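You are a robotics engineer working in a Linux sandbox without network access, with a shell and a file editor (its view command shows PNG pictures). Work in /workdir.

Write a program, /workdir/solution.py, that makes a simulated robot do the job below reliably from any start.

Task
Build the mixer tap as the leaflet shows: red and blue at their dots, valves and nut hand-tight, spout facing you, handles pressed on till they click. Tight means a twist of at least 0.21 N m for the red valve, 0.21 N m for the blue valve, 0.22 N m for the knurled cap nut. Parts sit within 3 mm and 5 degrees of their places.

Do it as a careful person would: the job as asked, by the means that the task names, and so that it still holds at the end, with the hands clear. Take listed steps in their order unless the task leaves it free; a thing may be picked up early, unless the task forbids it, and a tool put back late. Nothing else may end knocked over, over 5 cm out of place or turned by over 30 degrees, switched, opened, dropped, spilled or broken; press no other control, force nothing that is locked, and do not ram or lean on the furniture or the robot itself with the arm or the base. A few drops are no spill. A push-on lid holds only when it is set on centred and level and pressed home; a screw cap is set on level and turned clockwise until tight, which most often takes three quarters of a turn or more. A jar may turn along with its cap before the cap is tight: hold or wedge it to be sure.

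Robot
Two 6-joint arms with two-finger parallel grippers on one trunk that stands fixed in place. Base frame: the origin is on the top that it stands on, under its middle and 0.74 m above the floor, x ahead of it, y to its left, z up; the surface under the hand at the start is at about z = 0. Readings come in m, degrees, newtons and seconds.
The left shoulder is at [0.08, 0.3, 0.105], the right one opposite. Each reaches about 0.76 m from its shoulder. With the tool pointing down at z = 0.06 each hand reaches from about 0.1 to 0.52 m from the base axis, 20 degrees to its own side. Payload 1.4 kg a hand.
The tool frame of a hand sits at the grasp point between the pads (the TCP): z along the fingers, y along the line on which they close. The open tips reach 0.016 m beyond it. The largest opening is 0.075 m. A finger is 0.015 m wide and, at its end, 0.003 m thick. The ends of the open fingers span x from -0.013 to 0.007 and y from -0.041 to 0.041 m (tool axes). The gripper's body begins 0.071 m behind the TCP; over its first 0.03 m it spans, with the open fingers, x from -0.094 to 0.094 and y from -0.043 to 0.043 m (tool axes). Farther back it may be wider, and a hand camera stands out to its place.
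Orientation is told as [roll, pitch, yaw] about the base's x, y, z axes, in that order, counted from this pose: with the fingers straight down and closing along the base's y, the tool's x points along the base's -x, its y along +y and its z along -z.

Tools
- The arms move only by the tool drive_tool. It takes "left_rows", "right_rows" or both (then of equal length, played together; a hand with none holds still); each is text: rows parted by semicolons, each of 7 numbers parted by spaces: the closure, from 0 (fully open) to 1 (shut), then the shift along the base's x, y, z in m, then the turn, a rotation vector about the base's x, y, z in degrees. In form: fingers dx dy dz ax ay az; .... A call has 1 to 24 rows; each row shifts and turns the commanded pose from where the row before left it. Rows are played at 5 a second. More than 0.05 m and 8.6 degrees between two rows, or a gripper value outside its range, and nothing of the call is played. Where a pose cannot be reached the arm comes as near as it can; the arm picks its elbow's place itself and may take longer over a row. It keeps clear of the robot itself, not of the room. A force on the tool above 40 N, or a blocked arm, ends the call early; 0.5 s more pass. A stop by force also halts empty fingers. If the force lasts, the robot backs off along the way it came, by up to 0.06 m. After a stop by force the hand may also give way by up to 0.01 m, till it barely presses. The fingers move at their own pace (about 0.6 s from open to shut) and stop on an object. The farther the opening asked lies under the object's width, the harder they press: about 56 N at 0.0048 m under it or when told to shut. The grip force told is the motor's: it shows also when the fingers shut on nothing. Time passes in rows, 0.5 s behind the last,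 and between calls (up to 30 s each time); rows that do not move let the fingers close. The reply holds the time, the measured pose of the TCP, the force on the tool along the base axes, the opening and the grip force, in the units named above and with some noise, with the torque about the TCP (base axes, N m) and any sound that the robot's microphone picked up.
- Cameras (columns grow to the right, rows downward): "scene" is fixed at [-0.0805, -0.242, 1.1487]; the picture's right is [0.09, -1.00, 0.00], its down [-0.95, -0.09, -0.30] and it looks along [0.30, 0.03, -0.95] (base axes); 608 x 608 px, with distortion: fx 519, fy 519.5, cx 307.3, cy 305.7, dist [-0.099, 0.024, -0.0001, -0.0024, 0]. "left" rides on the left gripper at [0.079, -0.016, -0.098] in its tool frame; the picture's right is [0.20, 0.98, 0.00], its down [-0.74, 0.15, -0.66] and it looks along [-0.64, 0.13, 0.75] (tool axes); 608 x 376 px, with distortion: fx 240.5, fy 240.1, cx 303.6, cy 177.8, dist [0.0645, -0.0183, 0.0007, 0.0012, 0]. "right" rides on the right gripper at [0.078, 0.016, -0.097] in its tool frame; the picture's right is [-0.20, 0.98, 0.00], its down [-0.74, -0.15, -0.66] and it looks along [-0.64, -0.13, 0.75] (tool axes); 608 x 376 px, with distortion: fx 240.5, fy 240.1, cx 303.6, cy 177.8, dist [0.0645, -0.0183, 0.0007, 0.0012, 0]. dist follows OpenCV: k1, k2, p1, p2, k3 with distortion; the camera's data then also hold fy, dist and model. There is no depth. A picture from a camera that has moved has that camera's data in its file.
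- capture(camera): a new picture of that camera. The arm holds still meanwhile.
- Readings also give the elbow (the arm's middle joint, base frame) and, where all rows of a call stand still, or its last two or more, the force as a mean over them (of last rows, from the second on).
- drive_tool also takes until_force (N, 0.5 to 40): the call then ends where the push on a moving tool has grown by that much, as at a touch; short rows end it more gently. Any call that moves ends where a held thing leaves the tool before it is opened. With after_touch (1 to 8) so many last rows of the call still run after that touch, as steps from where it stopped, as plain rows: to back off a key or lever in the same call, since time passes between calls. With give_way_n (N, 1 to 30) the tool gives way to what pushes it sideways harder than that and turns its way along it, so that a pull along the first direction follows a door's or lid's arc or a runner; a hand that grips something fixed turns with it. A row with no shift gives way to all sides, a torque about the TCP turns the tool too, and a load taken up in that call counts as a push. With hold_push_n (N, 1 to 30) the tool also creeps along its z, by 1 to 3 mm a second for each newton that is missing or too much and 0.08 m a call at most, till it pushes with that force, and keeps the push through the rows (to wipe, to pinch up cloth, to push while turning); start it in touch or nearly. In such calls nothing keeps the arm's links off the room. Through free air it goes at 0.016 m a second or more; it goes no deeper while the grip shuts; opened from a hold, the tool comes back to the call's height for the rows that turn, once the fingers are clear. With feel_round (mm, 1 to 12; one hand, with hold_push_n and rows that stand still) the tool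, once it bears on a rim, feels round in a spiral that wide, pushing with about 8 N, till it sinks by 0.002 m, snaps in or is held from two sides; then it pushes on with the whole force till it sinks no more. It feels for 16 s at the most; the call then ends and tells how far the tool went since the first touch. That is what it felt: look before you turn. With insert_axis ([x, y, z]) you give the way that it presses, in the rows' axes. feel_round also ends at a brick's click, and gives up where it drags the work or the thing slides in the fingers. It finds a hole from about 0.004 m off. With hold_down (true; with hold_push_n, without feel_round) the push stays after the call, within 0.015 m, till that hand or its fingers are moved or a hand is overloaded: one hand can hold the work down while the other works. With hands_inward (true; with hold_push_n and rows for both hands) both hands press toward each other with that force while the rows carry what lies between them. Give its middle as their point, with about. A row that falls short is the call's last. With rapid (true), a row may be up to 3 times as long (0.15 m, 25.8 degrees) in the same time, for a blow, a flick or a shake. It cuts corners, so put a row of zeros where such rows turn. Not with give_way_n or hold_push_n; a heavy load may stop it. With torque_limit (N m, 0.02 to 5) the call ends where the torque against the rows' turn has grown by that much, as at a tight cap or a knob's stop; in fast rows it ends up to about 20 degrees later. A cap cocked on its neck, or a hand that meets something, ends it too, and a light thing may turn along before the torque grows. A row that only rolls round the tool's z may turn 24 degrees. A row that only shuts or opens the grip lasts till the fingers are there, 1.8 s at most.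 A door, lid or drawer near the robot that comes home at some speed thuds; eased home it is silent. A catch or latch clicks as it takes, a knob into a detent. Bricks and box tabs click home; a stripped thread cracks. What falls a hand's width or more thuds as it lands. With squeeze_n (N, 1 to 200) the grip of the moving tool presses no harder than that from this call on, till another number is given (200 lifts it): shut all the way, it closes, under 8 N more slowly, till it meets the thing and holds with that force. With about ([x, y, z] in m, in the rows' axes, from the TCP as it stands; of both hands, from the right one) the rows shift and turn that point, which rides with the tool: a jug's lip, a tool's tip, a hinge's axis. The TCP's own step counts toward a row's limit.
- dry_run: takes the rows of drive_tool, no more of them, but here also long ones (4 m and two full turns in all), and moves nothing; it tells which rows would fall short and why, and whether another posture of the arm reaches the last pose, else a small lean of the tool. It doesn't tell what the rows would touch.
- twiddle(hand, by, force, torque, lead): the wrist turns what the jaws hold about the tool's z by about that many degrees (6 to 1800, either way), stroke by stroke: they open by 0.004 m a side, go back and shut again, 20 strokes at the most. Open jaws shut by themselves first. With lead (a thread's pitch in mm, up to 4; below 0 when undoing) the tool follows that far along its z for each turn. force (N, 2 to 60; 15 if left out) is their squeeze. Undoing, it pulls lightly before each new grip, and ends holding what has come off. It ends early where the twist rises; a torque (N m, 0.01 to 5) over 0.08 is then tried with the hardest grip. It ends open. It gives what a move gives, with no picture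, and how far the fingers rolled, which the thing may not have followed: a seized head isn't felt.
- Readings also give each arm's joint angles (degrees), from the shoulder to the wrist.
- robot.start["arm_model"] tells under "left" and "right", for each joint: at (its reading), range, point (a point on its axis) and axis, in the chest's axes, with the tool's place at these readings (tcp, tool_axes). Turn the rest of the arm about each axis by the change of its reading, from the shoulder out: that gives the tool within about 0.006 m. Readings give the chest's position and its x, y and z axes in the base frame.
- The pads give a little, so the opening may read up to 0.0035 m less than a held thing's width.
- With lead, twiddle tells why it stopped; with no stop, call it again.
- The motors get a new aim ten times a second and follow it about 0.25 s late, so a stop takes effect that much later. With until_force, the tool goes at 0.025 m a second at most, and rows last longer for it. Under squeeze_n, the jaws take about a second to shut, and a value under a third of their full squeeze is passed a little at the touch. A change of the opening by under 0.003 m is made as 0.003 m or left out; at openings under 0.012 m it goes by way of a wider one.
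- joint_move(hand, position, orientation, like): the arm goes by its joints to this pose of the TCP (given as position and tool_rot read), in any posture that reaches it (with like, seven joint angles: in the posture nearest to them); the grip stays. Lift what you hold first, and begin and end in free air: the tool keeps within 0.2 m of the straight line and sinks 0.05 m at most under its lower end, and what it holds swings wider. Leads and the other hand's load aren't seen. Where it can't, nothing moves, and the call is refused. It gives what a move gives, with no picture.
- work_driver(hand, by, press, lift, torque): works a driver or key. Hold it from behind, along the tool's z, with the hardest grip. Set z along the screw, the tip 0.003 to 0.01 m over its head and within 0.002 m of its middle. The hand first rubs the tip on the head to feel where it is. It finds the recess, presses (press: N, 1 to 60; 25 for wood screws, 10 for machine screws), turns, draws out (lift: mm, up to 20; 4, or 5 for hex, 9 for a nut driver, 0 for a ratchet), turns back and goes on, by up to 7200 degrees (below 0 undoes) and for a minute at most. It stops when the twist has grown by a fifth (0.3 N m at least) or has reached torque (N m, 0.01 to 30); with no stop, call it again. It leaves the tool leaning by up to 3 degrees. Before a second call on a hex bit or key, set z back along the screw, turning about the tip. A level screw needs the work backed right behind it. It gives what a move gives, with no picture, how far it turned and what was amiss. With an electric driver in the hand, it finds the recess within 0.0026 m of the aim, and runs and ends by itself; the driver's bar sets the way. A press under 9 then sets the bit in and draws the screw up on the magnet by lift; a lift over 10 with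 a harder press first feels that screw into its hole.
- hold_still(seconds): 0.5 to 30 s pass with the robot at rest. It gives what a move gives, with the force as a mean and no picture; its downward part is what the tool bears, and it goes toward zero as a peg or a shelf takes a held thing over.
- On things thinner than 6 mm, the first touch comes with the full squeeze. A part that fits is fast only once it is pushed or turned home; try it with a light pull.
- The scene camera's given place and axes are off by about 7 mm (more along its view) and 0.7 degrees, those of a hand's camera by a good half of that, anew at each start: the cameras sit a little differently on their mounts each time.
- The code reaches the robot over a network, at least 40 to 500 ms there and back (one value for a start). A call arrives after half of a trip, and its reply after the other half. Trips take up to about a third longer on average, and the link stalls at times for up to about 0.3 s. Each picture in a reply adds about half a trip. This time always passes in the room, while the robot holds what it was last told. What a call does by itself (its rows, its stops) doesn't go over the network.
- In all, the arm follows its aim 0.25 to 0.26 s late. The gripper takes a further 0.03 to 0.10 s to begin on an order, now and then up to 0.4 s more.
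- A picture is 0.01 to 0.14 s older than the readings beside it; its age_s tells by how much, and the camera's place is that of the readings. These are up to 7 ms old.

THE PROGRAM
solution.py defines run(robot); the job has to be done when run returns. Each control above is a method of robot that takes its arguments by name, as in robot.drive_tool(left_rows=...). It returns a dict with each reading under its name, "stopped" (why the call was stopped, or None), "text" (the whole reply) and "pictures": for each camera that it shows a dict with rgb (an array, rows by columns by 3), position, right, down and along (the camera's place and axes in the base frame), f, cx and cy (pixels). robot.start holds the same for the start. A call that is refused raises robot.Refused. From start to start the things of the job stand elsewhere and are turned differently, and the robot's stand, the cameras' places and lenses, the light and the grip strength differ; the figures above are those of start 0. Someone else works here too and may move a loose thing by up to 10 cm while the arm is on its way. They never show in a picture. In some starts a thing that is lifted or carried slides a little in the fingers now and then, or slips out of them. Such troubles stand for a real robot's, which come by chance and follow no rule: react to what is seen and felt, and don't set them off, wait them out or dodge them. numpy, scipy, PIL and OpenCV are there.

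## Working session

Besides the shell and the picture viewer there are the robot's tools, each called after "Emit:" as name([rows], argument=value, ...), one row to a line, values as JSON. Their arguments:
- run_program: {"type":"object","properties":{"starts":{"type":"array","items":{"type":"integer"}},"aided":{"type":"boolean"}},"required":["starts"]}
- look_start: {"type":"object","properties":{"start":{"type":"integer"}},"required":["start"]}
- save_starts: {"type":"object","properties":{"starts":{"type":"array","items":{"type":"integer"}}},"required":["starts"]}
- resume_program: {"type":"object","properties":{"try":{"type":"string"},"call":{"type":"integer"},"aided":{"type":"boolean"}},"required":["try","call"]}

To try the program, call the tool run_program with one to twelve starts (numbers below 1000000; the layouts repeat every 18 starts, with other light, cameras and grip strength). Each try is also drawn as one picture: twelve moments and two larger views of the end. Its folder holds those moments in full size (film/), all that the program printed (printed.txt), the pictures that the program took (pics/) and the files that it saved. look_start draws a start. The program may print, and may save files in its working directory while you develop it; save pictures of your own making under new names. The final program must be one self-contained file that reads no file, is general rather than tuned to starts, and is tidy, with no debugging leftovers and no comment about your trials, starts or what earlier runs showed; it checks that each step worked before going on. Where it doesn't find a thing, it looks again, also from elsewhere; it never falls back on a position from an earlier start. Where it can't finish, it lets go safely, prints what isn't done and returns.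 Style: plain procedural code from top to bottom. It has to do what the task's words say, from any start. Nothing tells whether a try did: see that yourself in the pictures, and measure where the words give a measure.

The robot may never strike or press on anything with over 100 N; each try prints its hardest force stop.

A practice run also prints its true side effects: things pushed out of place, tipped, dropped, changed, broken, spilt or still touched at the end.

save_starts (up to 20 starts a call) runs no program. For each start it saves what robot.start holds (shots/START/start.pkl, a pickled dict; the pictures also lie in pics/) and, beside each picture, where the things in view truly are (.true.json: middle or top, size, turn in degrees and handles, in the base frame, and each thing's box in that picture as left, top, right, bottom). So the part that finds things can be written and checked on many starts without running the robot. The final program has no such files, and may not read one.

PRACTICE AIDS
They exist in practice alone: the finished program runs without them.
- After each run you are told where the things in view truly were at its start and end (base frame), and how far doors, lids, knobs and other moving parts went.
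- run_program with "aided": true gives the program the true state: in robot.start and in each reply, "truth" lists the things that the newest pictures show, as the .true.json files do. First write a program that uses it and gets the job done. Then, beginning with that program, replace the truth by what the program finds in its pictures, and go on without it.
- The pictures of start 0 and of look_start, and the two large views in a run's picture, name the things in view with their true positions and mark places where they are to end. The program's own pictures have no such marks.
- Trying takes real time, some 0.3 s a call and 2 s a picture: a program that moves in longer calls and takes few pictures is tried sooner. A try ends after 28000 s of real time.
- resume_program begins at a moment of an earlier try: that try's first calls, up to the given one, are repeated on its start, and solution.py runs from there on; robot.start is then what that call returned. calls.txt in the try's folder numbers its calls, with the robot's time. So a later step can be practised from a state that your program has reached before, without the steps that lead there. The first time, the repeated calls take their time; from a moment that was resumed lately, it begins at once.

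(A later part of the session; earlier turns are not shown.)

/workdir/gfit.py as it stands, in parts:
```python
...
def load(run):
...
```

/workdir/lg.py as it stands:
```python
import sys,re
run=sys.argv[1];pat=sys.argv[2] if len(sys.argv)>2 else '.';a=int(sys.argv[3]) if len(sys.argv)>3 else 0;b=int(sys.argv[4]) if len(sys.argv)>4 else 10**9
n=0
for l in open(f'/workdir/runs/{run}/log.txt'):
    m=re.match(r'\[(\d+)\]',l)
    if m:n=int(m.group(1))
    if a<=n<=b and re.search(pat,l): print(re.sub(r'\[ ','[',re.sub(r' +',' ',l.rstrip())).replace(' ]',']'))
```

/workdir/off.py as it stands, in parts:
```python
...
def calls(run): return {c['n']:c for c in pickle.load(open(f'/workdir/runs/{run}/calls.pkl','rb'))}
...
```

```bash
cd /workdir; export OMP_NUM_THREADS=1 OPENBLAS_NUM_THREADS=1; python lg.py 036_start216 'found|candidate nut|TROUBLE|take nut|inspect nut|gripped|STEP 1[01]|slab|prepare nut' | cut -c1-190 | grep -v "^\[[2-7]..\] gripped" | head -90
```

```text
[53] slab (8, 215) 0.58 [0. 0. 1. 200. 28. 0.]
[53] slab (135, 62.5) 0.86 [0. 0. 0. -70. 240. 0.]
[53] slab (100, 35) 0.78 [0. 0. -80. 122. 38. 0.]
[53] found red valve 0.4 [18.65 87.37 -19.05 -51.58 164.46 15.21]
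[53] found blue valve 0.5 [-125.19 9.75 120.23 -60.11 139.21 18.17]
[53] found large ring 0.92 [-1.18 0.25 -0.1 30. 207.16 18.42]
[53] found large ring 0.9 [-0.53 0.05 -0.06 29.36 271.14 18.76]
[53] found small ring 0.87 [-1.38 0.43 -0.01 -34.65 207.62 17.82]
[53] found small ring 0.85 [-0.6 0.87 0.04 -34.95 271.52 18.22]
[53] found washer 0.81 [-0.3 1.5 -0.02 -169.94 269.69 16.82]
[53] found washer 0.75 [-1.44 -2.11 -0.21 -170.12 206.54 17.38]
[53] found spout 0.49 [-0.25 0.24 97.32 134.17 -26. 8.04]
[53] found red handle 0.39 [-0.01 -0.01 70.62 3.1 -244.86 -0.02]
[53] found blue handle 0.42 [-0.07 0.02 47.7 -133.42 -318.85 0.04]
[53] found shroud 0.52 [0.03 0.11 0. 116.83 -244.12 -0.08]
[53] found shroud 0.45 [0.02 -0.03 -0.02 -273.61 -111.98 -0.03]
[53] candidate nut 0.72 False [0.02 -0.02 0.01 -167.75 267.28 10.]
[53] candidate nut 0.65 False [0.02 0.03 -0.02 -167.33 202.61 9.99]
[53] candidate nut 0.65 False [-73.51 157.23 0.46 22.3 203.97 38.65]
[53] candidate nut 0.64 False [0.02 0.01 0. -168.46 264.23 10.]
[53] candidate nut 0.61 False [-0. -0.02 0.01 29.76 203.48 9.99]
[53] candidate nut 0.61 False [-0. -0. 0.01 29.73 266.75 9.99]
[53] candidate nut 0.59 False [4.54 -7.16 64.32 27.91 204.55 14.]
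[53] candidate nut 0.56 True [-68.35 164.47 1.29 -95.5 337.51 27.64]
[53] found nut 0.56 [-68.35 164.47 1.29 -95.5 337.51 27.64]
[66] gripped 29.4 55.9 [0.39 1.02 9.96]
[90] prepare nut inf
[94] take nut lean -135 cost 21.24 [0. 0. 10.] 35 5.5 3.0 slack 0 [65.18 -5.1 143.24 -2.15 111.8 19.58]
[98] inspect nut 0.24 0.25 0.34 1.0 [1.15 1.39 0.45 -7.53 -3.75 -0.85]
[100] inspect nut 0.14 0.15 0.32 1.0 [-1.79 -0.95 -0.31 -1.19 3.85 -0.01]
[100] TROUBLE the nut is no longer where it was
[133] slab (8, 215) 0.61 [0. 0. 1. 200. 22. 0.]
[133] slab (135, 62.5) 0.91 [0. 0. 0. -70. 238. 0.]
[133] slab (100, 35) 0.71 [0. 0. 98. 122. 38. 0.]
[133] candidate nut 0.69 False [0.06 -0.01 0.02 -167.73 204.67 10.01]
[133] candidate nut 0.66 False [0.03 -0.01 0.01 -167.63 265.63 10.]
[133] candidate nut 0.65 False [-0.02 -0.03 -0.01 -169.36 205.12 10.01]
[133] candidate nut 0.6 False [-0.01 -0.04 0.03 31.03 266.36 9.99]
[133] candidate nut 0.52 False [-0.03 0.02 0. -172.56 267.37 9.99]
[133] candidate nut 0.5 True [0.04 0.02 0.02 -102.83 204.57 9.98]
[133] candidate nut 0.44 True [-0.01 0.01 0.01 -90.05 -167.59 -0.01]
[133] candidate nut 0.38 False [31.02 88.84 -29.61 -136.55 -107.51 17.05]
[133] candidate nut 0.35 False [24.89 91.39 -23.29 -132.55 -104.66 17.5]
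[133] candidate nut 0.34 False [-29.25 -84.46 -30.27 -120.7 -117.61 17.04]
[133] candidate nut 0.27 True [-76.24 73.71 66.95 231.96 218.91 18.03]
[133] candidate nut 0.27 True [-115.6 131.18 7.64 -118.36 -113.44 26.12]
[133] candidate nut 0.22 True [-65.38 79.33 58.51 232.36 227.78 18.57]
[133] candidate nut 0.19 True [-62.75 -72.15 -63.77 -32.63 172.54 17.86]
[169] slab (8, 215) 0.71 [0. 0. 1. 200. 22. 0.]
[169] slab (135, 62.5) 0.89 [0. 0. 1. -70. 238. 0.]
[169] slab (100, 35) 0.75 [0. 0. 100. 124. 36. 0.]
[169] candidate nut 0.71 False [-0.04 0.01 -0.03 -168.39 268.02 10.02]
[169] candidate nut 0.7 False [0.03 -0. 0.01 -167.52 204.84 10.]
[169] candidate nut 0.62 False [0. 0.03 0.01 31.11 267.97 9.99]
[169] candidate nut 0.58 False [-0.01 -0.02 0.01 30.43 201.8 10.]
[169] candidate nut 0.58 True [-119.26 128.54 13.48 -95.72 346.33 25.91]
[169] candidate nut 0.49 True [-0.11 -0. 0.03 -89.52 -168.19 -0.01]
[169] candidate nut 0.47 True [0.01 0.05 -0.02 -101.74 204.91 9.99]
[169] candidate nut 0.59 True [2.86 -7.73 41.18 -93.79 347.26 4.02]
[169] candidate nut 0.44 True [0.04 0.04 0.01 -101.66 269.33 9.99]
[169] candidate nut 0.29 True [-66.12 -69.04 -68.31 12.88 302.78 29.04]
[169] candidate nut 0.28 True [76.05 62.15 -78.68 13.48 324.96 29.08]
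[169] candidate nut 0.27 True [-67.64 67.98 69.99 32.23 302.74 30.33]
[169] found nut 0.27 [-61.65 89.81 81.67 15.63 301.72 29.77]
[182] prepare nut inf
[187] take nut lean 105 cost 9.83 [0. 0. 10.] 35 5.5 5.5 slack 0 [43.39 30.14 84.55 57.96 83.86 -49.51]
[190] inspect nut 0.19 0.2 0.3 1.0 [2.8 0.07 1.11 3.61 8.26 0.77]
[193] inspect nut 0.23 0.24 0.29 1.0 [1.27 0.03 -0.61 0.03 1.42 0.55]
[202] TROUBLE the fingers did not shut on the nut as they should
[217] prepare nut inf
[222] take nut lean 120 cost 12.31 [0. 0. 10.] 35 5.5 5.5 slack 0 [37.39 21.31 99.19 40.91 67.95 -52.81]
[225] inspect nut 0.17 0.17 0.26 1.0 [-1. -0.03 2.52 -5.58 6.07 1.61]
[228] inspect nut 0.24 0.25 0.29 1.0 [-0.03 0.02 2.7 -3.28 3.1 2.24]
[232] TROUBLE the fingers did not shut on the nut as they should
[267] slab (8, 215) 0.62 [0. 0. 1. 200. 20. 0.]
[267] slab (135, 62.5) 0.92 [0. 0. 0. -70. 238. 0.]
[267] slab (100, 35) 0.72 [0. 0. 100. 124. 38. 0.]
[267] candidate nut 0.67 False [0.05 -0.03 0.02 -169.24 269.02 10.02]
[267] candidate nut 0.63 False [-0.02 -0. -0. -165.81 204.58 9.99]
[267] candidate nut 0.62 False [0.01 0.01 0. -165.7 268.01 9.99]
[267] candidate nut 0.6 False [0.02 0.02 0.02 30.52 267.33 9.98]
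[267] candidate nut 0.47 True [-0.01 0.05 0. -101.62 270.15 9.97]
[267] candidate nut 0.45 True [-0.02 -0.02 0.02 -90.21 -167.6 -0.02]
[267] candidate nut 0.41 True [-0.04 0.05 0.02 -101.19 205.13 9.99]
[267] candidate nut 0.2 True [-64.7 -66.5 -70.16 8.61 150.8 16.42]
[267] candidate nut 0.19 True [-54.4 79.16 53.07 -66.74 152.08 17.01]
[267] candidate nut 0.18 True [60.02 75.05 -59.73 9.85 172.3 17.21]
[267] candidate nut 0.18 True [52.27 -76.6 53.9 -62.59 169.92 15.27]
[267] candidate nut 0.17 True [-48.21 80.14 48.35 -64.73 150.7 18.23]
[267] candidate nut 0.17 True [62.88 69.55 -66.32 -41.58 192.07 17.69]
```

```bash
cd /workdir && python lg.py 036_start206 '.' | awk '/STEP 7/{f=1} f' | grep -v "settle\|candidate\|slab\|lower" | cut -c1-200 | head -70
```

```text
[538] === STEP 7 small ring
[539] take small ring lean 25 cost 5.95 [0. 0. 2.] 21.5 5.5 5.5 slack 0 [50.56 50.35 54.46 51.61 89.34 3.4]
[542] inspect small ring 0.95 0.95 1.0 0.85 [0.01 -0.01 -0. -1.16 2.09 0.5]
[545] inspect small ring 0.46 0.87 1.0 0.66 [-0.01 -0. -0. -0.48 -0.89 -1.36]
[548] gripped 19.4 7.7 [-0.1 -0.26 9.38]
[550] TROUBLE the small ring slipped out of the fingers
[584] polished 19.96 [-13.21 -15.19 25.41 41.13 272.28 21.05]
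[584] found small ring 0.85 [-13.21 -15.19 25.41 41.13 272.28 21.05]
[584] TRUE [41. 273. 21.] est-true [4. -1. -1.] tilt 161 yaw -160.0
[585] take small ring lean 25 cost 6.17 [0. 0. 2.] 21.5 5.5 5.5 slack 0 [49.25 51.57 52.12 54.1 80.44 -16.07]
[588] inspect small ring 0.7 0.7 0.64 0.82 [-0.01 -0.03 0. -2.89 2.35 0.03]
[591] inspect small ring 0.09 0.38 0.56 0.83 [-0.03 -0.02 -0.01 -2.57 1.57 -0.18]
[595] gripped 20.6 15.3 [0.62 -0.3 10.19]
[597] hold small ring 0.37 0.57 0 [0.42 2.42 -0.77 0.85 -0.07 -0.04] 20.6 bank 0.95
[599] tap 0.73 515 [0.07 -0.07 -0.05 0.49 -0.2 -0.18]
[599] hold small ring 0.3 0.44 0.0 [-0.4 -5.5 0.64 0.11 -0.15 -0.29] 20.6 bank 0.19
[599] HELD est-true [2.36 0.56 -2.86] along ray 3.4 tilt 5.5 true 162
[601] tap 0.75 518 [-0.21 0.33 -0.11 0.63 0.15 0.37]
[601] hold small ring 0.2 0.45 0 [0.82 1.42 -1.27 -0.26 0.13 0.25] 20.6 bank 1.71
[601] HELD est-true [2.35 0.46 -3.12] along ray 3.7 tilt 1.6 true 161
[603] peck 0.0 0.0 [0.02 -0.15 4.25]
[607] stopped stopped in row 1 (right hand): the held thing left the tool; the commanded pose is now the measured one []
[607] TROUBLE the small ring slid in the fingers
[722] TROUBLE the small ring was not found
[723] tap 0.79 174 [-1.51 0.27 -0.05 0.4 2.24 2.09]
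[723] fitted small ring 0.0 0.0 0.0 [0. 0. -3.] tilt 0.0 yaw 180.0
[723] TRUE [-2. -67. 120.] est-true [2. -9. -11.5] tilt 110 yaw 70.0
[725] tap 0.72 516 [0.07 -0.12 -0.04 0.98 0.04 -0.35]
[725] fitted small ring 0.1 0.41 0.43 [-0.98 -0.98 -2.66] tilt 0.78 yaw -180.0
[725] TRUE [-2. -67. 120.] est-true [1. -9.96 -11.16] tilt 110 yaw 70.0
[727] tap 0.87 242 [0.47 0.18 0.51 1.03 0.51 -0.79]
[727] fitted small ring 0.21 0.44 0.59 [1.19 1.06 5.27] tilt 0.75 yaw -180.0
[727] TRUE [-2. -67. 120.] est-true [3.17 -7.95 -3.23] tilt 110 yaw 70.0
[727] TROUBLE the small ring does not sit in its place
[837] TROUBLE the small ring was not found
[838] tap 0.73 44 [0.83 -0.85 -0.24 1.81 0.14 -0.4]
[838] fitted small ring 0.07 0.49 0.41 [0.96 0.86 24.85] tilt 0.44 yaw 180.0
[838] TRUE [-2. -67. 120.] est-true [2.95 -8.15 16.35] tilt 110 yaw 70.0
[840] tap 0.69 205 [0.07 0.73 -0.12 1.31 0.93 -0.23]
[840] fitted small ring 0.1 0.49 0.8 [-1.08 1.08 8.21] tilt 2.54 yaw -179.99
[840] TRUE [-2. -67. 120.] est-true [0.83 -7.93 -0.29] tilt 110 yaw 70.0
[842] tap 0.86 242 [0.62 0.19 0.59 0.8 0.58 -0.76]
[842] fitted small ring 0.19 0.46 0.57 [1. 0.82 5.38] tilt 1.17 yaw -179.99
[842] TRUE [-2. -67. 120.] est-true [2.98 -8.14 -3.12] tilt 110 yaw 70.0
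[842] TROUBLE the small ring does not sit in its place
[955] TROUBLE the small ring was not found
[956] tap 0.0 0 [0. 0. 0. 0. 0. 0.]
[956] fitted small ring 0.0 0.0 0.0 [0. 0. -3.] tilt 0.0 yaw 180.0
[956] TRUE [-2. -67. 120.] est-true [2. -9. -11.5] tilt 110 yaw 70.0
[958] tap 0.71 210 [0. -0.04 0.05 0.8 0.49 0.19]
[958] fitted small ring 0.09 0.45 0.49 [-1.1 0.26 -3.14] tilt 1.45 yaw -180.0
[958] TRUE [-2. -67. 120.] est-true [0.85 -8.71 -11.64] tilt 110 yaw 70.0
[960] tap 0.89 239 [0.66 0.16 0.74 0.44 1.5 -0.55]
[960] fitted small ring 0.22 0.35 0.57 [0.96 0.82 6.12] tilt 0.34 yaw -180.0
[960] TRUE [-2. -67. 120.] est-true [2.96 -8.19 -2.38] tilt 110 yaw 70.0
[960] TROUBLE the small ring does not sit in its place
[1070] TROUBLE the small ring was not found
[1071] tap 0.84 121 [-1.03 1.15 -0.19 1.82 3.35 -0.13]
[1071] fitted small ring 0.13 0.37 0.69 [0.89 1.1 9.16] tilt 0.72 yaw 179.99
[1071] TRUE [-2. -67. 120.] est-true [2.86 -7.9 0.66] tilt 110 yaw 70.0
[1073] tap 0.75 207 [0.06 0.2 -0.13 0.41 1.03 -0.46]
[1073] fitted small ring 0.1 0.46 0.84 [-1.1 0.96 10.01] tilt 1.01 yaw 180.0
[1073] TRUE [-2. -67. 120.] est-true [0.91 -8.08 1.51] tilt 110 yaw 70.0
[1075] tap 0.9 240 [0.62 0.23 0.72 0.65 1.49 -0.61]
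[1075] fitted small ring 0.06 0.5 0.96 [1.07 -1.17 24.77] tilt 2.79 yaw 179.99
[1075] TRUE [-2. -67. 120.] est-true [3.13 -10.25 16.27] tilt 110 yaw 70.0
[1075] TROUBLE the small ring does not sit in its place
[1075] Traceback (most recent call last):
 File "solution.py", line 2322, in dev_run
 try: body(spy)
```

```bash
cd /workdir && for r in 200 202 204 213; do echo "== $r"; python lg.py 036_start$r '.' | grep -v "candidate\|slab\|  lower" | grep -B9 -A1 "TROUBLE" | cut -c1-210; done
```

```text
== 200
[599] inspect spout 0.65 0.65 0.84 0.7 [-0.45 0.22 -0.64 -0.76 0.81 2.28]
[600] settle [0.82 -0.49 2.] [-0.4, -1.0, 0.2]
[601] inspect spout 0.6 0.6 0.77 0.77 [-0.6 0.06 0.38 0.57 1.9 0.01]
[602] settle [0.34 -0.14 0.42] [-0.2, -0.1, 0.6]
[603] settle [0.46 0.53 -0.17] [-1.4, -0.4, -0.5]
[604] gripped 34.7 52.6 [-0. -0.52 3.01]
[607] hold spout 0.65 0.78 0.0 [-1.03 -3.68 -0.72 -0.3 0.2 0.52] 34.4 bank 0.02
[609] tap 0.72 393 [0.24 0.13 0.34 -0.31 0.85 0.1]
[609] hold spout 0.62 0.0 0.0 [0. 0. 0. 0. 0. 0.] 34.4 bank 0.02
[609] TROUBLE the spout sits badly in the fingers
[612] lower 4.0 3.2 [0.1, 0.3, 0.8]
--
[906] stroke 31.47 True 32.8 [0.01, 0.24, 0.49] [0.29 -0.11 141.84]
[911] tap 0.86 328 [-0.1 0.61 -0.04 0.67 -0.28 -0.28]
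[911] fitted spout 0.63 0.69 0.6 [-0.15 -0.55 -3.07] tilt 0.99 yaw 178.61
[911] TRUE [-55. 1. 103.] est-true [0.93 0.41 -1.31] tilt 0 yaw -92.0
[911] checkpoint s12
[911] === STEP 12 red handle
[912] take red handle lean 15 cost 2.52 [0. 0. 21.] 50 6 5.5 slack 0 [-43.74 -25.41 144.77 49.35 80.31 -41.25]
[914] stopped None ["right hand out of reach, approached as far as the arm can: row 13 (row 13: the arm would meet the robot's body; short by 0.011 m and 6.0 degrees)"]
[915] stopped None ["right hand out of reach, approached as far as the arm can: row 1 (row 1: the arm would meet the robot's body; short by 0.01 m and 5.0 degrees)"]
[915] TROUBLE the arm was stopped on its way
[916] take red handle lean 15 cost 2.54 [0. 0. 21.] 50 6 5.5 slack 0 [-42.56 -24.92 144.45 50.48 101.71 47.97]
== 202
[516] settle [-1.04 -0.19 -0.8] [-0.2, -1.5, -0.5]
[517] gripped 20.4 10.8 [-0.57 -0.67 9.12]
[519] hold small ring 0.33 0.52 0.0 [-1.71 -4.62 3.07 -0.03 0.19 0.41] 20.4 bank -3.45
[521] tap 0.74 530 [-0.21 0.34 -0.17 1.04 -0.5 0.53]
[521] hold small ring 0.38 0.57 0.0 [-1.41 4.09 2.23 0.61 0.01 -0.07] 20.4 bank -6.08
[521] HELD est-true [1.09 0.45 -1.06] along ray 1.5 tilt 4.7 true 18
[522] settle [-0.43 -1.1 0.95] [1.2, -0.2, 0.5]
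[523] tap 0.74 534 [-0.16 0.31 0.19 0.93 0.52 0.61]
[523] hold small ring 0.56 0.7 0 [-2.93 -1.12 5.48 -0.57 -0.09 -0.37] 20.4 bank -12.21
[523] TROUBLE the small ring sits badly in the fingers
[526] lower 4.0 2.57 [0.8, 0.5, 0.8]
--
[533] lower 32.0 26.16 [-1.1, 0.9, 5.1]
[534] lower 36.0 26.15 [-2.9, 1.1, 8.6]
[574] polished 2.0 [1.62 1.2 -25.68 -122.48 -237.28 -0.1]
[574] found small ring 0.88 [1.62 1.2 -25.68 -122.48 -237.28 -0.1]
[574] TRUE [-123. -238. 2.] est-true [0.52 0.72 0.] tilt 0 yaw 129.0
[575] dry run right hand would fall short: row 15 (row 15: the arm would meet the robot's body; short by 0.006 m and 0.0 degrees; no clear posture reaches the last
[576] take small ring lean 15 cost 7.63 [0. 0. 2.] 21.5 0 5.5 slack 0 [-28.17 -18.62 144.23 40.55 91.88 9.4]
[578] stopped None ["right hand out of reach, approached as far as the arm can: row 9 (row 9: the arm would meet the robot's body; short by 0.006 m and 3.0 degrees)"]
[579] stopped None ["right hand out of reach, approached as far as the arm can: row 1 (row 1: the arm would meet the robot's body; short by 0.011 m and 5.0 degrees)"]
[579] TROUBLE the arm was stopped on its way
[580] dry run right hand would fall short: row 15 (row 15: the arm would meet the robot's body; short by 0.004 m and 0.0 degrees; no clear posture reaches the last
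== 204
[917] hold blue handle 0.51 0.76 0.0 [-1.84 1.3 -0.91 -0.03 -0.18 0.42] 49.1 bank 2.15
[917] HELD est-true [2.72 -1.03 -2.15] along ray 3.5 tilt 0.8 true 2
[918] settle [0.24 0.11 0.38] [0.4, -0.6, -0.3]
[918] peck -2.5 0.0 [-2.27 0.11 3.38]
[919] lower 3.0 2.94 [0.8, -0.9, -0.4]
[920] lower 6.0 5.53 [1.0, -1.5, -0.1]
[921] lower 9.0 5.82 [-0.1, -0.9, 2.6]
[922] lower 12.0 5.9 [-0.1, -1.2, 4.2]
[922] pecked [-1.74 0.03 -2.51] inside -6
[923] TROUBLE the blue handle did not go into its place
[926] lower 4.0 2.95 [0.6, -0.4, 0.0]
--
[934] lower 36.0 33.89 [-0.1, -0.4, -0.1]
[935] lower 40.0 37.64 [-0.1, -0.7, 0.5]
[936] lower 44.0 37.83 [-0.5, 0.7, 2.7]
[937] lower 48.0 38.12 [-1.3, -0.2, 7.6]
[974] polished 2.72 [1.03 -2.6 46.68 -19.69 -236.42 0.39]
[974] found blue handle 0.4 [1.03 -2.6 46.68 -19.69 -236.42 0.39]
[974] TRUE [-20. -237. 14.] est-true [0.31 0.58 0.] tilt 0 yaw -44.0
[975] take blue handle lean 20 cost 1.53 [0. 0. 21.] 50 6 5.5 slack 0 [-35.24 7.14 119.08 33.72 92.02 10.89]
[978] inspect blue handle 0.01 0.02 0.02 1.0 [-0. -0. -4.9 -0.88 0.05 -0.11]
[978] TROUBLE the blue handle is no longer where it was
[1014] polished 2.07 [-0.48 2.07 45.31 -97.86 -187.04 0.08]
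== 213
[253] tap 0.73 86 [-0.75 -2.33 -0.66 1.06 -0.29 -0.59]
[254] settle [0.73 -3.3 -0.24] [1.2, 0.0, 0.9]
[255] settle [-0.27 -0.43 -0.5] [2.2, -0.1, 1.2]
[259] stroke 176.97 False 30.1 [0.33, -1.49, 0.09] [1.26 -0.87 107.04]
[260] stopped None ["right hand out of reach, approached as far as the arm can: row 1 (row 1: the arm can't take that pose from this posture; short by 0.0 m and 3.0 degrees)"]
[262] tap 0.77 71 [-1.41 -1.92 -0.14 -1.37 -1.94 -2.02]
[263] settle [23.44 20.65 3.25] [1.4, 11.0, 4.4]
[264] settle [-14.89 -39.57 -1.23] [2.8, 2.3, 1.6]
[265] settle [-14.27 -30.45 1.21] [0.4, -6.4, 0.5]
[266] TROUBLE the red valve was not gripped
[270] strokes 180.0 0.0 [13.37 5.66 102.84 72.86 88.38 -84.2]
--
[656] === STEP 11 nut
[657] take nut lean 15 cost 2.69 [0. 0. 10.] 35 5.5 5.5 slack 0 [-75.31 -4.07 132.17 37.65 90.34 1.85]
[660] inspect nut 0.68 0.68 0.85 1.0 [0.08 -0.03 -0. 0.81 -1.62 0.36]
[661] settle [0.06 -1.11 1.68] [-0.1, 0.4, 1.3]
[662] inspect nut 0.69 0.69 0.84 1.0 [0.08 -0.02 0.02 -0.01 -0.37 0.54]
[663] settle [-0.55 0.25 -0.43] [0.5, -0.2, -0.1]
[664] settle [-0.08 0.15 0.34] [-0.8, -0.3, 0.4]
[665] gripped 34.7 59.2 [0.43 0.05 9.87]
[667] hold nut -0.07 0.08 0 [-0.08 0.2 0.09 -1.22 -0.06 -0.2] 36.0 bank -0.12
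[667] TROUBLE the nut sits badly in the fingers
[668] stopped stopped in row 1 (right hand): the held thing left the tool; the commanded pose is now the measured one []
```

```bash
cd /workdir && cat > rh.py <<'EOF'
import sys,re,glob,numpy as np
num=lambda t:[float(x) for x in re.findall(r'-?\d+\.?\d*(?:e-?\d+)?',t)]
R=[]
for run in sys.argv[2:]:
  for f in sorted(glob.glob(f'runs/{run}_*/log.txt')):
    h=None
    for l in open(f):
        c=l.split(']')[0][1:];b=l.split('] ',1)[-1].strip()
        if b.startswith('hold '): h=num(b) if b.startswith('hold '+sys.argv[1]) else None
        if b.startswith('HELD') and h:
            v=num(b);tt=min(v[5],180-v[5]);R.append((h[0],h[1],h[-1],np.hypot(v[0],v[1]),min(v[4],180-v[4]),tt,f[5:17],c));h=None
R.sort()
for r in R[:28]: print(*[round(x,2) if isinstance(x,float) else x for x in r])
A=np.array([r[:6] for r in R]);print(len(A),'edges pct',np.percentile(A[:,0],[5,10,25,50,75]),'xy',np.percentile(A[:,3],[50,90,99]))
print('bad:');[print(*[round(x,2) if isinstance(x,float) else x for x in r]) for r in R[28:] if abs(r[4]-r[5])>7 or r[3]>2.2]
EOF
python rh.py 'small ring' 030 032 036
```

```text
0.2 0.45 1.71 2.39 1.6 19.0 036_start206 601
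0.27 0.53 19.7 0.87 0.5 26.0 030_start47/ 616
0.3 0.41 20.3 0.16 0.6 21.0 030_start47/ 608
0.3 0.44 0.19 2.43 5.5 18.0 036_start206 599
0.32 0.45 20.3 1.54 1.8 21.0 030_start47/ 605
0.38 0.57 -6.08 1.18 4.7 18.0 036_start202 521
0.44 0.72 -0.59 1.06 0.7 2.0 036_start216 1019
0.44 0.72 21.0 0.89 1.0 0.0 030_start49/ 532
0.45 0.7 20.2 1.7 0.4 2.0 030_start54/ 596
0.46 0.71 0.15 1.91 1.7 4.0 036_start217 521
0.46 0.74 20.0 0.94 0.7 3.0 030_start48/ 568
0.47 0.75 0.28 1.29 0.5 3.0 036_start217 523
0.48 0.74 3.18 2.4 1.0 2.0 032_start54/ 946
0.48 0.78 0.04 1.34 1.7 5.0 032_start56/ 902
0.48 0.94 21.3 0.77 0.7 1.0 030_start40/ 563
0.49 0.68 20.3 2.44 2.3 7.0 030_start48/ 543
0.49 0.72 -5.14 1.28 2.5 5.0 036_start216 988
0.5 0.73 19.8 1.44 3.8 7.0 030_start54/ 607
0.5 0.79 -4.18 0.89 1.4 2.0 036_start204 448
0.5 0.85 21.1 2.43 0.9 1.0 030_start42/ 534
0.5 0.87 2.99 1.3 1.0 1.0 032_start60/ 790
0.51 0.73 -1.52 0.8 1.7 3.0 032_start56/ 905
0.51 0.75 21.0 2.02 0.7 0.0 030_start41/ 534
0.51 0.76 0.45 0.61 2.3 1.0 036_start203 487
0.51 0.78 -0.43 1.76 0.9 1.0 036_start216 1027
0.52 0.75 -1.21 1.35 2.0 3.0 036_start217 550
0.52 0.77 -3.18 1.31 1.2 3.0 036_start204 446
0.52 0.77 0.09 1.77 1.6 1.0 032_start59/ 908
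178 edges pct [0.4585 0.5    0.56   0.615  0.6675] xy [1.28730047 2.30960088 2.87988324]
bad:
0.54 0.67 0.24 1.45 4.4 20.0 032_start59/ 1015
0.54 0.79 3.05 2.26 2.0 4.0 032_start57/ 1449
0.56 0.88 21.1 2.87 0.6 2.0 030_start42/ 536
0.57 0.82 4.12 2.29 1.5 2.0 032_start57/ 1452
0.58 0.62 1.25 0.97 3.4 20.0 032_start59/ 1000
0.6 0.91 21.0 2.93 0.6 3.0 030_start49/ 500
0.61 0.91 21.1 2.75 1.4 1.0 030_start42/ 549
0.62 0.72 3.07 1.6 5.2 15.0 036_start210 517
0.62 0.79 2.9 2.61 1.2 1.0 032_start54/ 944
0.62 0.8 -2.75 2.76 2.1 2.0 036_start213 502
0.62 0.88 21.0 2.73 2.6 6.0 030_start49/ 490
0.63 0.89 21.0 3.0 1.4 4.0 030_start49/ 492
0.63 0.95 -0.77 2.4 0.7 1.0 036_start206 535
0.66 0.9 3.71 2.48 1.7 3.0 032_start60/ 820
0.67 0.93 -3.8 2.23 0.4 1.0 036_start200 544
0.67 0.99 -0.45 2.44 0.2 1.0 036_start206 525
0.73 0.99 -3.75 2.28 0.3 1.0 036_start200 542
0.75 0.98 21.0 2.37 0.6 2.0 030_start49/ 509
0.78 0.98 5.28 2.66 1.2 1.0 032_start60/ 832
0.79 0.96 -1.97 2.34 0.9 2.0 032_start54/ 1034
```

```bash
cd /workdir && python lg.py 036_start204 'peck|HELD|hold' 860 925 | cut -c1-150; python - <<'EOF'
import pickle,numpy as np
np.set_printoptions(precision=1,suppress=True,linewidth=200)
L=pickle.load(open('/workdir/runs/036_start213/calls.pkl','rb'))
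for l in L:
    if 254<=l['n']<=267:
        r=l['reply'];rows=l['kw'].get('right_rows','')
        print(l['n'],l['name'],rows.count(';')+1,np.delete(r['right_joint angles'],2),r['right_position'],r['right_tool_rot'],r['stopped'],[x for x in r['text'].split('\n') if 'reach' in x])
EOF
```

```text
[862] pecked [-2.37 1.65 -2.01] inside -6
[864] hold blue handle 0.45 0.84 0.0 [-0.59 0.11 -0.04 0. 0.04 0.01] 49.1 bank 2.68
[864] HELD est-true [1.95 -1.69 -1.61] along ray 2.7 tilt 0.4 true 3
[866] peck 2.5 0.0 [2.75 -0.26 3.66]
[870] pecked [3.57 -0.36 -2.6] inside -6
[872] hold blue handle 0.48 0.8 0 [0.98 0.13 0.09 0.04 -0.13 0.3] 49.1 bank 3.12
[872] HELD est-true [1.82 -1.64 -1.77] along ray 2.7 tilt 0.6 true 2
[876] peck -1.0 0.0 [-1.65 -0.32 2.33]
[880] pecked [-1.25 -0.57 -2.06] inside -6
[882] hold blue handle 0.46 0.83 0 [-0.61 0.14 0.13 0.02 0.11 0.04] 49.1 bank 2.69
[882] HELD est-true [2.01 -1.37 -2.21] along ray 3.0 tilt 0.6 true 3
[886] peck 2.0 0.0 [2.05 -0.73 2.86]
[890] pecked [2.96 -1.05 -4.11] inside -6
[892] hold blue handle 0.51 0.78 0.0 [-0.34 2.06 -0.13 0.02 -0.1 0.49] 49.1 bank 2.62
[892] HELD est-true [1.86 -1.33 -2.6] along ray 3.1 tilt 2.0 true 2
[894] peck 1.5 0.5 [1.47 0.74 3.18]
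[898] pecked [0.71 1.38 -2.19] inside -6
[900] hold blue handle 0.49 0.82 0 [1.23 -1.39 0.78 0.04 0.08 -0.32] 49.1 bank 2.58
[900] HELD est-true [2.09 -0.64 -1.64] along ray 2.7 tilt 1.6 true 2
[901] peck -2.0 0.0 [-1.95 0.48 2.66]
[905] pecked [-0.88 0.84 -1.9] inside -6
[907] hold blue handle 0.51 0.8 0 [1.28 0.64 1.12 0.2 0.05 0.4] 49.1 bank 2.27
[907] HELD est-true [1.95 -0.58 -2.48] along ray 3.0 tilt 0.6 true 2
[910] peck 2.0 0.0 [2.63 0.24 3.46]
[915] pecked [2.85 -1.04 -3.68] inside -6
[917] hold blue handle 0.51 0.76 0.0 [-1.84 1.3 -0.91 -0.03 -0.18 0.42] 49.1 bank 2.15
[917] HELD est-true [2.72 -1.03 -2.15] along ray 3.5 tilt 0.8 true 2
[918] peck -2.5 0.0 [-2.27 0.11 3.38]
[922] pecked [-1.74 0.03 -2.51] inside -6
254 drive_tool 2 [ 14.1   3.8 105.4  70.   90.9 -83.2] [0.3494, -0.275, 0.1045] [-0.8, 0.8, 97.3] None []
255 drive_tool 1 [ 14.2   3.8 105.3  70.2  90.  -83.2] [0.3484, -0.2721, 0.1043] [-0.7, 0.0, 97.4] None []
256 drive_tool 1 [ 14.    3.9 105.3  70.   90.  -83.3] [0.3493, -0.2727, 0.1046] [-0.8, 0.0, 97.4] None []
257 drive_tool 1 [ 14.1   3.9 105.3  70.   90.  -83.3] [0.3494, -0.2724, 0.1045] [-0.8, 0.0, 97.4] None []
258 drive_tool 24 [-1.  15.9 91.6 78.1 88.2 39.6] [0.3473, -0.2719, 0.1075] [-2.2, 5.4, -40.9] None []
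259 drive_tool 7 [-4.6  9.8 98.9 76.4 87.1 75.4] [0.347, -0.2719, 0.1072] [-4.3, 4.1, -80.3] None []
260 drive_tool 1 [-4.4  9.8 98.9 76.4 87.1 74.8] [0.3465, -0.2711, 0.107] [-4.2, 4.1, -79.5] None ["right hand out of reach, approached as far as the arm can: row 1 (row 1: the arm can't take that pose from this posture; short by 0.0 m and 3.0 degrees)"]
261 drive_tool 24 [ 14.4   6.  102.1  66.4  85.9 -82.2] [0.3745, -0.2519, 0.106] [-4.9, -4.8, 97.0] None []Traceback (most recent call last):
  File "<stdin>", line 7, in <module>
KeyError: 'right_joint angles'
```

```bash
cd /workdir && python - <<'EOF'
import pickle,numpy as np
np.set_printoptions(precision=4,suppress=True,linewidth=200)
L=pickle.load(open('/workdir/runs/036_start213/calls.pkl','rb'))
for l in L:
    if 246<=l['n']<=267 and l['name']=='drive_tool':
        r=l['reply'];rows=np.array([[float(x) for x in row.split()] for row in l['kw']['right_rows'].split(';')])
        print(l['n'],len(rows),rows.sum(0)[1:],r['right_position'],r['right_tool_rot'],r['right_force'],r['right_moment'],np.delete(r['right_joint angles'],2),r['t'])
        if l['n'] in (260,261): print(r['text'][:900])
EOF
python lg.py 036_start213 'stroke|settle|tap|stopp' 215 270 | cut -c1-170
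```

```text
246 1 [-0.0006 -0.0019 -0.0005 -0.1795 -0.0717 -0.0011] [0.3487, -0.2699, 0.1036] [0.4, -1.6, 97.5] [0.1, 0.2, 0.2] [-0.01, 0.0, 0.02] [ 13.7   4.8 104.2  71.2  88.3 -83.9] 422.7
247 1 [0. 0. 0. 0. 0. 0.] [0.3492, -0.2703, 0.1038] [0.3, -1.6, 97.7] [1.7, 1.1, 0.5] [-0.03, 0.23, 0.0] [ 13.6   4.8 104.2  71.1  88.4 -84.1] 424.5
248 1 [-0.     -0.     -0.0015  0.      0.      0.    ] [0.3492, -0.2702, 0.1037] [0.2, -1.6, 97.7] [1.8, 0.9, 2.1] [-0.04, 0.36, 0.0] [ 13.6   4.8 104.2  71.1  88.4 -84.1] 425.5
249 24 [   0.0021    0.0004    0.0031   -3.3976    2.8306 -139.3369] [0.3487, -0.2733, 0.1062] [-1.2, 2.3, -40.2] [-2.0, -2.8, 0.3] [0.55, -0.73, 0.0] [-0.6 13.4 94.3 74.8 89.5 39.6] 431.2
250 7 [ -0.0001  -0.0001  -0.0003  -0.8293   1.0035 -40.6382] [0.3469, -0.2729, 0.106] [-2.9, 1.7, -80.1] [-5.8, -0.4, -0.7] [0.18, -1.55, 0.07] [ -3.7   8.1 100.7  74.5  89.   76.4] 433.4
251 1 [0. 0. 0. 0. 0. 0.] [0.3467, -0.2734, 0.1059] [-2.8, 1.7, -79.6] [0.8, 0.0, -0.4] [0.0, 0.02, 0.04] [ -3.7   8.1 100.7  74.4  89.1  75.8] 435.1
252 24 [  0.0073   0.0065  -0.003    4.0968  -3.7479 176.9265] [0.3569, -0.2597, 0.1018] [0.6, -2.6, 94.0] [0.8, 1.4, 0.6] [0.0, 0.01, -0.04] [ 14.5   7.6 101.4  71.2  87.3 -79.5] 440.8
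254 2 [-0.0082 -0.012   0.003  -2.0855 -1.4697  2.9022] [0.3494, -0.275, 0.1045] [-0.8, 0.8, 97.3] [1.2, 0.0, 0.9] [0.01, 0.02, -0.05] [ 14.1   3.8 105.4  70.   90.9 -83.2] 442.5
255 1 [-0.0007  0.0033  0.0003  1.1581  0.2811 -0.3649] [0.3484, -0.2721, 0.1043] [-0.7, 0.0, 97.4] [2.2, -0.1, 1.2] [-0.02, 0.05, -0.01] [ 14.2   3.8 105.3  70.2  90.  -83.2] 443.6
256 1 [0. 0. 0. 0. 0. 0.] [0.3493, -0.2727, 0.1046] [-0.8, 0.0, 97.4] [-0.2, 0.0, 0.0] [-0.04, 0.26, 0.06] [ 14.    3.9 105.3  70.   90.  -83.3] 445.3
257 1 [-0.     -0.     -0.0015  0.      0.      0.    ] [0.3494, -0.2724, 0.1045] [-0.8, 0.0, 97.4] [0.9, 0.2, 1.4] [0.0, 0.47, 0.01] [ 14.1   3.9 105.3  70.   90.  -83.3] 446.3
258 24 [   0.0047   -0.0002    0.0036   -3.3747    2.7649 -139.4166] [0.3473, -0.2719, 0.1075] [-2.2, 5.4, -40.9] [0.2, -1.5, -0.5] [0.64, -0.46, 0.06] [-1.  15.9 91.6 78.1 88.2 39.6] 452.0
259 7 [ -0.0003  -0.001   -0.0002  -0.7901   0.9897 -40.6236] [0.347, -0.2719, 0.1072] [-4.3, 4.1, -80.3] [-5.6, 0.8, -1.6] [0.33, -1.49, 0.09] [-4.6  9.8 98.9 76.4 87.1 75.4] 454.2
260 1 [0. 0. 0. 0. 0. 0.] [0.3465, -0.2711, 0.107] [-4.2, 4.1, -79.5] [-0.1, -0.1, 0.2] [0.02, -0.02, 0.03] [-4.4  9.8 98.9 76.4 87.1 74.8] 455.7
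t: 455.7
left_position: [0.3459, 0.3726, 0.2194]
left_tool_rot: [-0.5, -27.2, 15.2]
left_force: [0.3, -0.7, 1.1]
left_mean force: [0.02, -0.12, -0.04]
left_moment: [0.03, 0.0, -0.03]
left_opening: 0.0749
left_gripper_force: 0.0
left_joint angles: [-14.4, -7.1, 0.0, 90.9, 69.0, 89.9, 0.7]
left_elbow: [0.0479, 0.2972, 0.367]
right_position: [0.3465, -0.2711, 0.107]
right_tool_rot: [-4.2, 4.1, -79.5]
right_force: [-0.1, -0.1, 0.2]
right_mean force: [-0.65, 0.02, -0.47]
right_moment: [0.02, -0.02, 0.03]
right_opening: 0.042
right_gripper_force: 0.0
right_joint angles: [-4.4, 9.8, 0.0, 98.9, 76.4, 87.1, 74.8]
right_elbow: [0.125, -0.3049, 0.365]
right hand out of reach, approached as far as the arm can: row 1 (row 1: the arm can't take that pose from this posture; short by 0.0 m and 3.0 degrees)
right joints allow a turn about the tool's z of: [40.0, -200.0]
chest position: [0.0003, 0.0001, 0
261 24 [  0.0102  -0.0042  -0.0036   4.0563  -3.6992 176.2756] [0.3745, -0.2519, 0.106] [-4.9, -4.8, 97.0] [-1.3, 6.8, 0.6] [-0.03, -0.02, -0.14] [ 14.4   6.  102.1  66.4  85.9 -82.2] 461.4
t: 461.4
left_position: [0.3459, 0.3725, 0.2194]
left_tool_rot: [-0.5, -27.2, 15.2]
left_force: [-0.4, 0.2, -0.2]
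left_moment: [0.01, 0.02, 0.04]
left_opening: 0.0749
left_gripper_force: 0.0
left_joint angles: [-14.4, -7.1, 0.0, 90.9, 69.0, 89.9, 0.7]
left_elbow: [0.0479, 0.2972, 0.367]
right_position: [0.3745, -0.2519, 0.106]
right_tool_rot: [-4.9, -4.8, 97.0]
right_force: [-1.3, 6.8, 0.6]
right_moment: [-0.03, -0.02, -0.14]
right_opening: 0.042
right_gripper_force: 0.1
right_joint angles: [14.4, 6.0, 0.0, 102.1, 66.4, 85.9, -82.2]
right_elbow: [0.106, -0.2879, 0.3678]
right joints allow a turn about the tool's z of: [210.0, -30.0]
chest position: [0.0003, 0.0001, 0.1049]
chest axes: [[1.0, 0.0, 0.0], [0.0, 1.0, 0.0], [0.0, 0.0, 1.0]]
263 3 [-0.0281 -0.0212 -0.0026 -5.57    4.0646  0.639 ] [0.3702, -0.2524, 0.1067] [-6.9, -4.3, 98.9] [1.4, 11.0, 4.4] [0.04, 0.08, -0.29] [ 14.8   3.1 105.3  64.2  86.4 -83.6] 463.4
264 3 [-0.0238 -0.0207 -0.0033 -5.4238  6.0226 -1.2075] [0.3311, -0.3128, 0.1017] [4.4, 9.7, 96.5] [2.8, 2.3, 1.6] [0.01, -0.02, -0.13] [ 12.1   4.2 107.9  73.3  99.1 -83.6] 464.8
265 4 [ 0.0153  0.0397  0.0017  9.9603 -3.3687  1.3427] [0.3318, -0.3036, 0.1043] [4.1, 7.3, 96.3] [0.4, -6.4, 0.5] [-0.03, -0.07, -0.11] [ 12.6   4.3 106.6  74.   96.7 -83.2] 466.5
266 1 [0. 0. 0. 0. 0. 0.] [0.3498, -0.302, 0.1043] [-0.3, 7.3, 96.0] [6.0, -6.5, 0.3] [-0.03, 0.26, -0.21] [ 12.4   4.2 106.5  69.8  97.3 -83.6] 467.9
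267 1 [0. 0. 0. 0. 0. 0.] [0.347, -0.299, 0.1059] [0.6, 6.9, 96.7] [2.4, -5.5, 0.2] [-0.07, -0.11, -0.12] [ 12.9   4.2 106.   71.1  96.8 -83.7] 469.2
[215] stroke 179.29 False 29.7 [0.12, -0.12, 0.06] [1.23 -0.34 106.79]
[218] tap 0.8 112 [1. -0.59 0.43 1.3 1. -0.98]
[219] settle [-0.29 0.4 -1.37] [0.5, -1.3, 0.1]
[220] settle [-0.69 -0.11 -0.57] [-0.9, -0.2, -0.8]
[224] stroke 178.29 False 29.7 [0.24, -0.75, 0.05] [-0.11 -0.06 107.63]
[227] tap 0.66 90 [-1.01 -0.85 -0.54 0.89 0.73 -0.87]
[228] settle [-0.35 0.65 -0.37] [1.1, 1.1, 1.0]
[232] stroke 178.92 False 29.7 [0.06, -0.04, 0.04] [0.83 -4.4 107.13]
[235] tap 0.79 96 [1.03 -0.52 0.32 0.82 1.31 -1.24]
[236] settle [1.55 1.1 0.17] [0.0, 0.9, -0.4]
[237] settle [-0.17 0.27 0.56] [-0.7, -0.3, -0.5]
[241] stroke 179.59 False 29.7 [-0.16, -0.67, 0.05] [0.66 -2.42 108.21]
[244] tap 0.72 90 [0.12 -1.27 -0.17 1.34 1.33 -1.78]
[245] settle [0.63 1.93 0.49] [1.2, 0.8, -0.1]
[246] settle [-0.66 0.4 -0.21] [0.1, 0.2, 0.2]
[250] stroke 177.41 False 29.7 [0.18, -1.55, 0.07] [0.62 -3.11 107.47]
[253] tap 0.73 86 [-0.75 -2.33 -0.66 1.06 -0.29 -0.59]
[254] settle [0.73 -3.3 -0.24] [1.2, 0.0, 0.9]
[255] settle [-0.27 -0.43 -0.5] [2.2, -0.1, 1.2]
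[259] stroke 176.97 False 30.1 [0.33, -1.49, 0.09] [1.26 -0.87 107.04]
[260] stopped None ["right hand out of reach, approached as far as the arm can: row 1 (row 1: the arm can't take that pose from this posture; short by 0.0 m and 3.0 degre
[262] tap 0.77 71 [-1.41 -1.92 -0.14 -1.37 -1.94 -2.02]
[263] settle [23.44 20.65 3.25] [1.4, 11.0, 4.4]
[264] settle [-14.89 -39.57 -1.23] [2.8, 2.3, 1.6]
[265] settle [-14.27 -30.45 1.21] [0.4, -6.4, 0.5]
[270] strokes 180.0 0.0 [13.37 5.66 102.84 72.86 88.38 -84.2]
```

```bash
cd /workdir && export OMP_NUM_THREADS=1; cat x3.py; python x3.py 036_start206 '(542,545,588,591,597,599,601,725,727)'
```

```text
exec(open('off.py').read())
run=sys.argv[1];restore(run,'det');C=calls(run);K=[k for k in pickle.load(open(f'runs/{run}/kept.pkl','rb')) if k['call'] in eval(sys.argv[2]) and k['tag']!='tap']
ims=[]
for k in K:
    v=kept_view(run,k,C);name,P=k['items'][0];ims.append(overlay(v,[(KINDS[name].form,P,None)],carry(P,KINDS[name].middle),90,2))
mont(ims,4,'v/a.png',[str(k['call']) for k in K])
```

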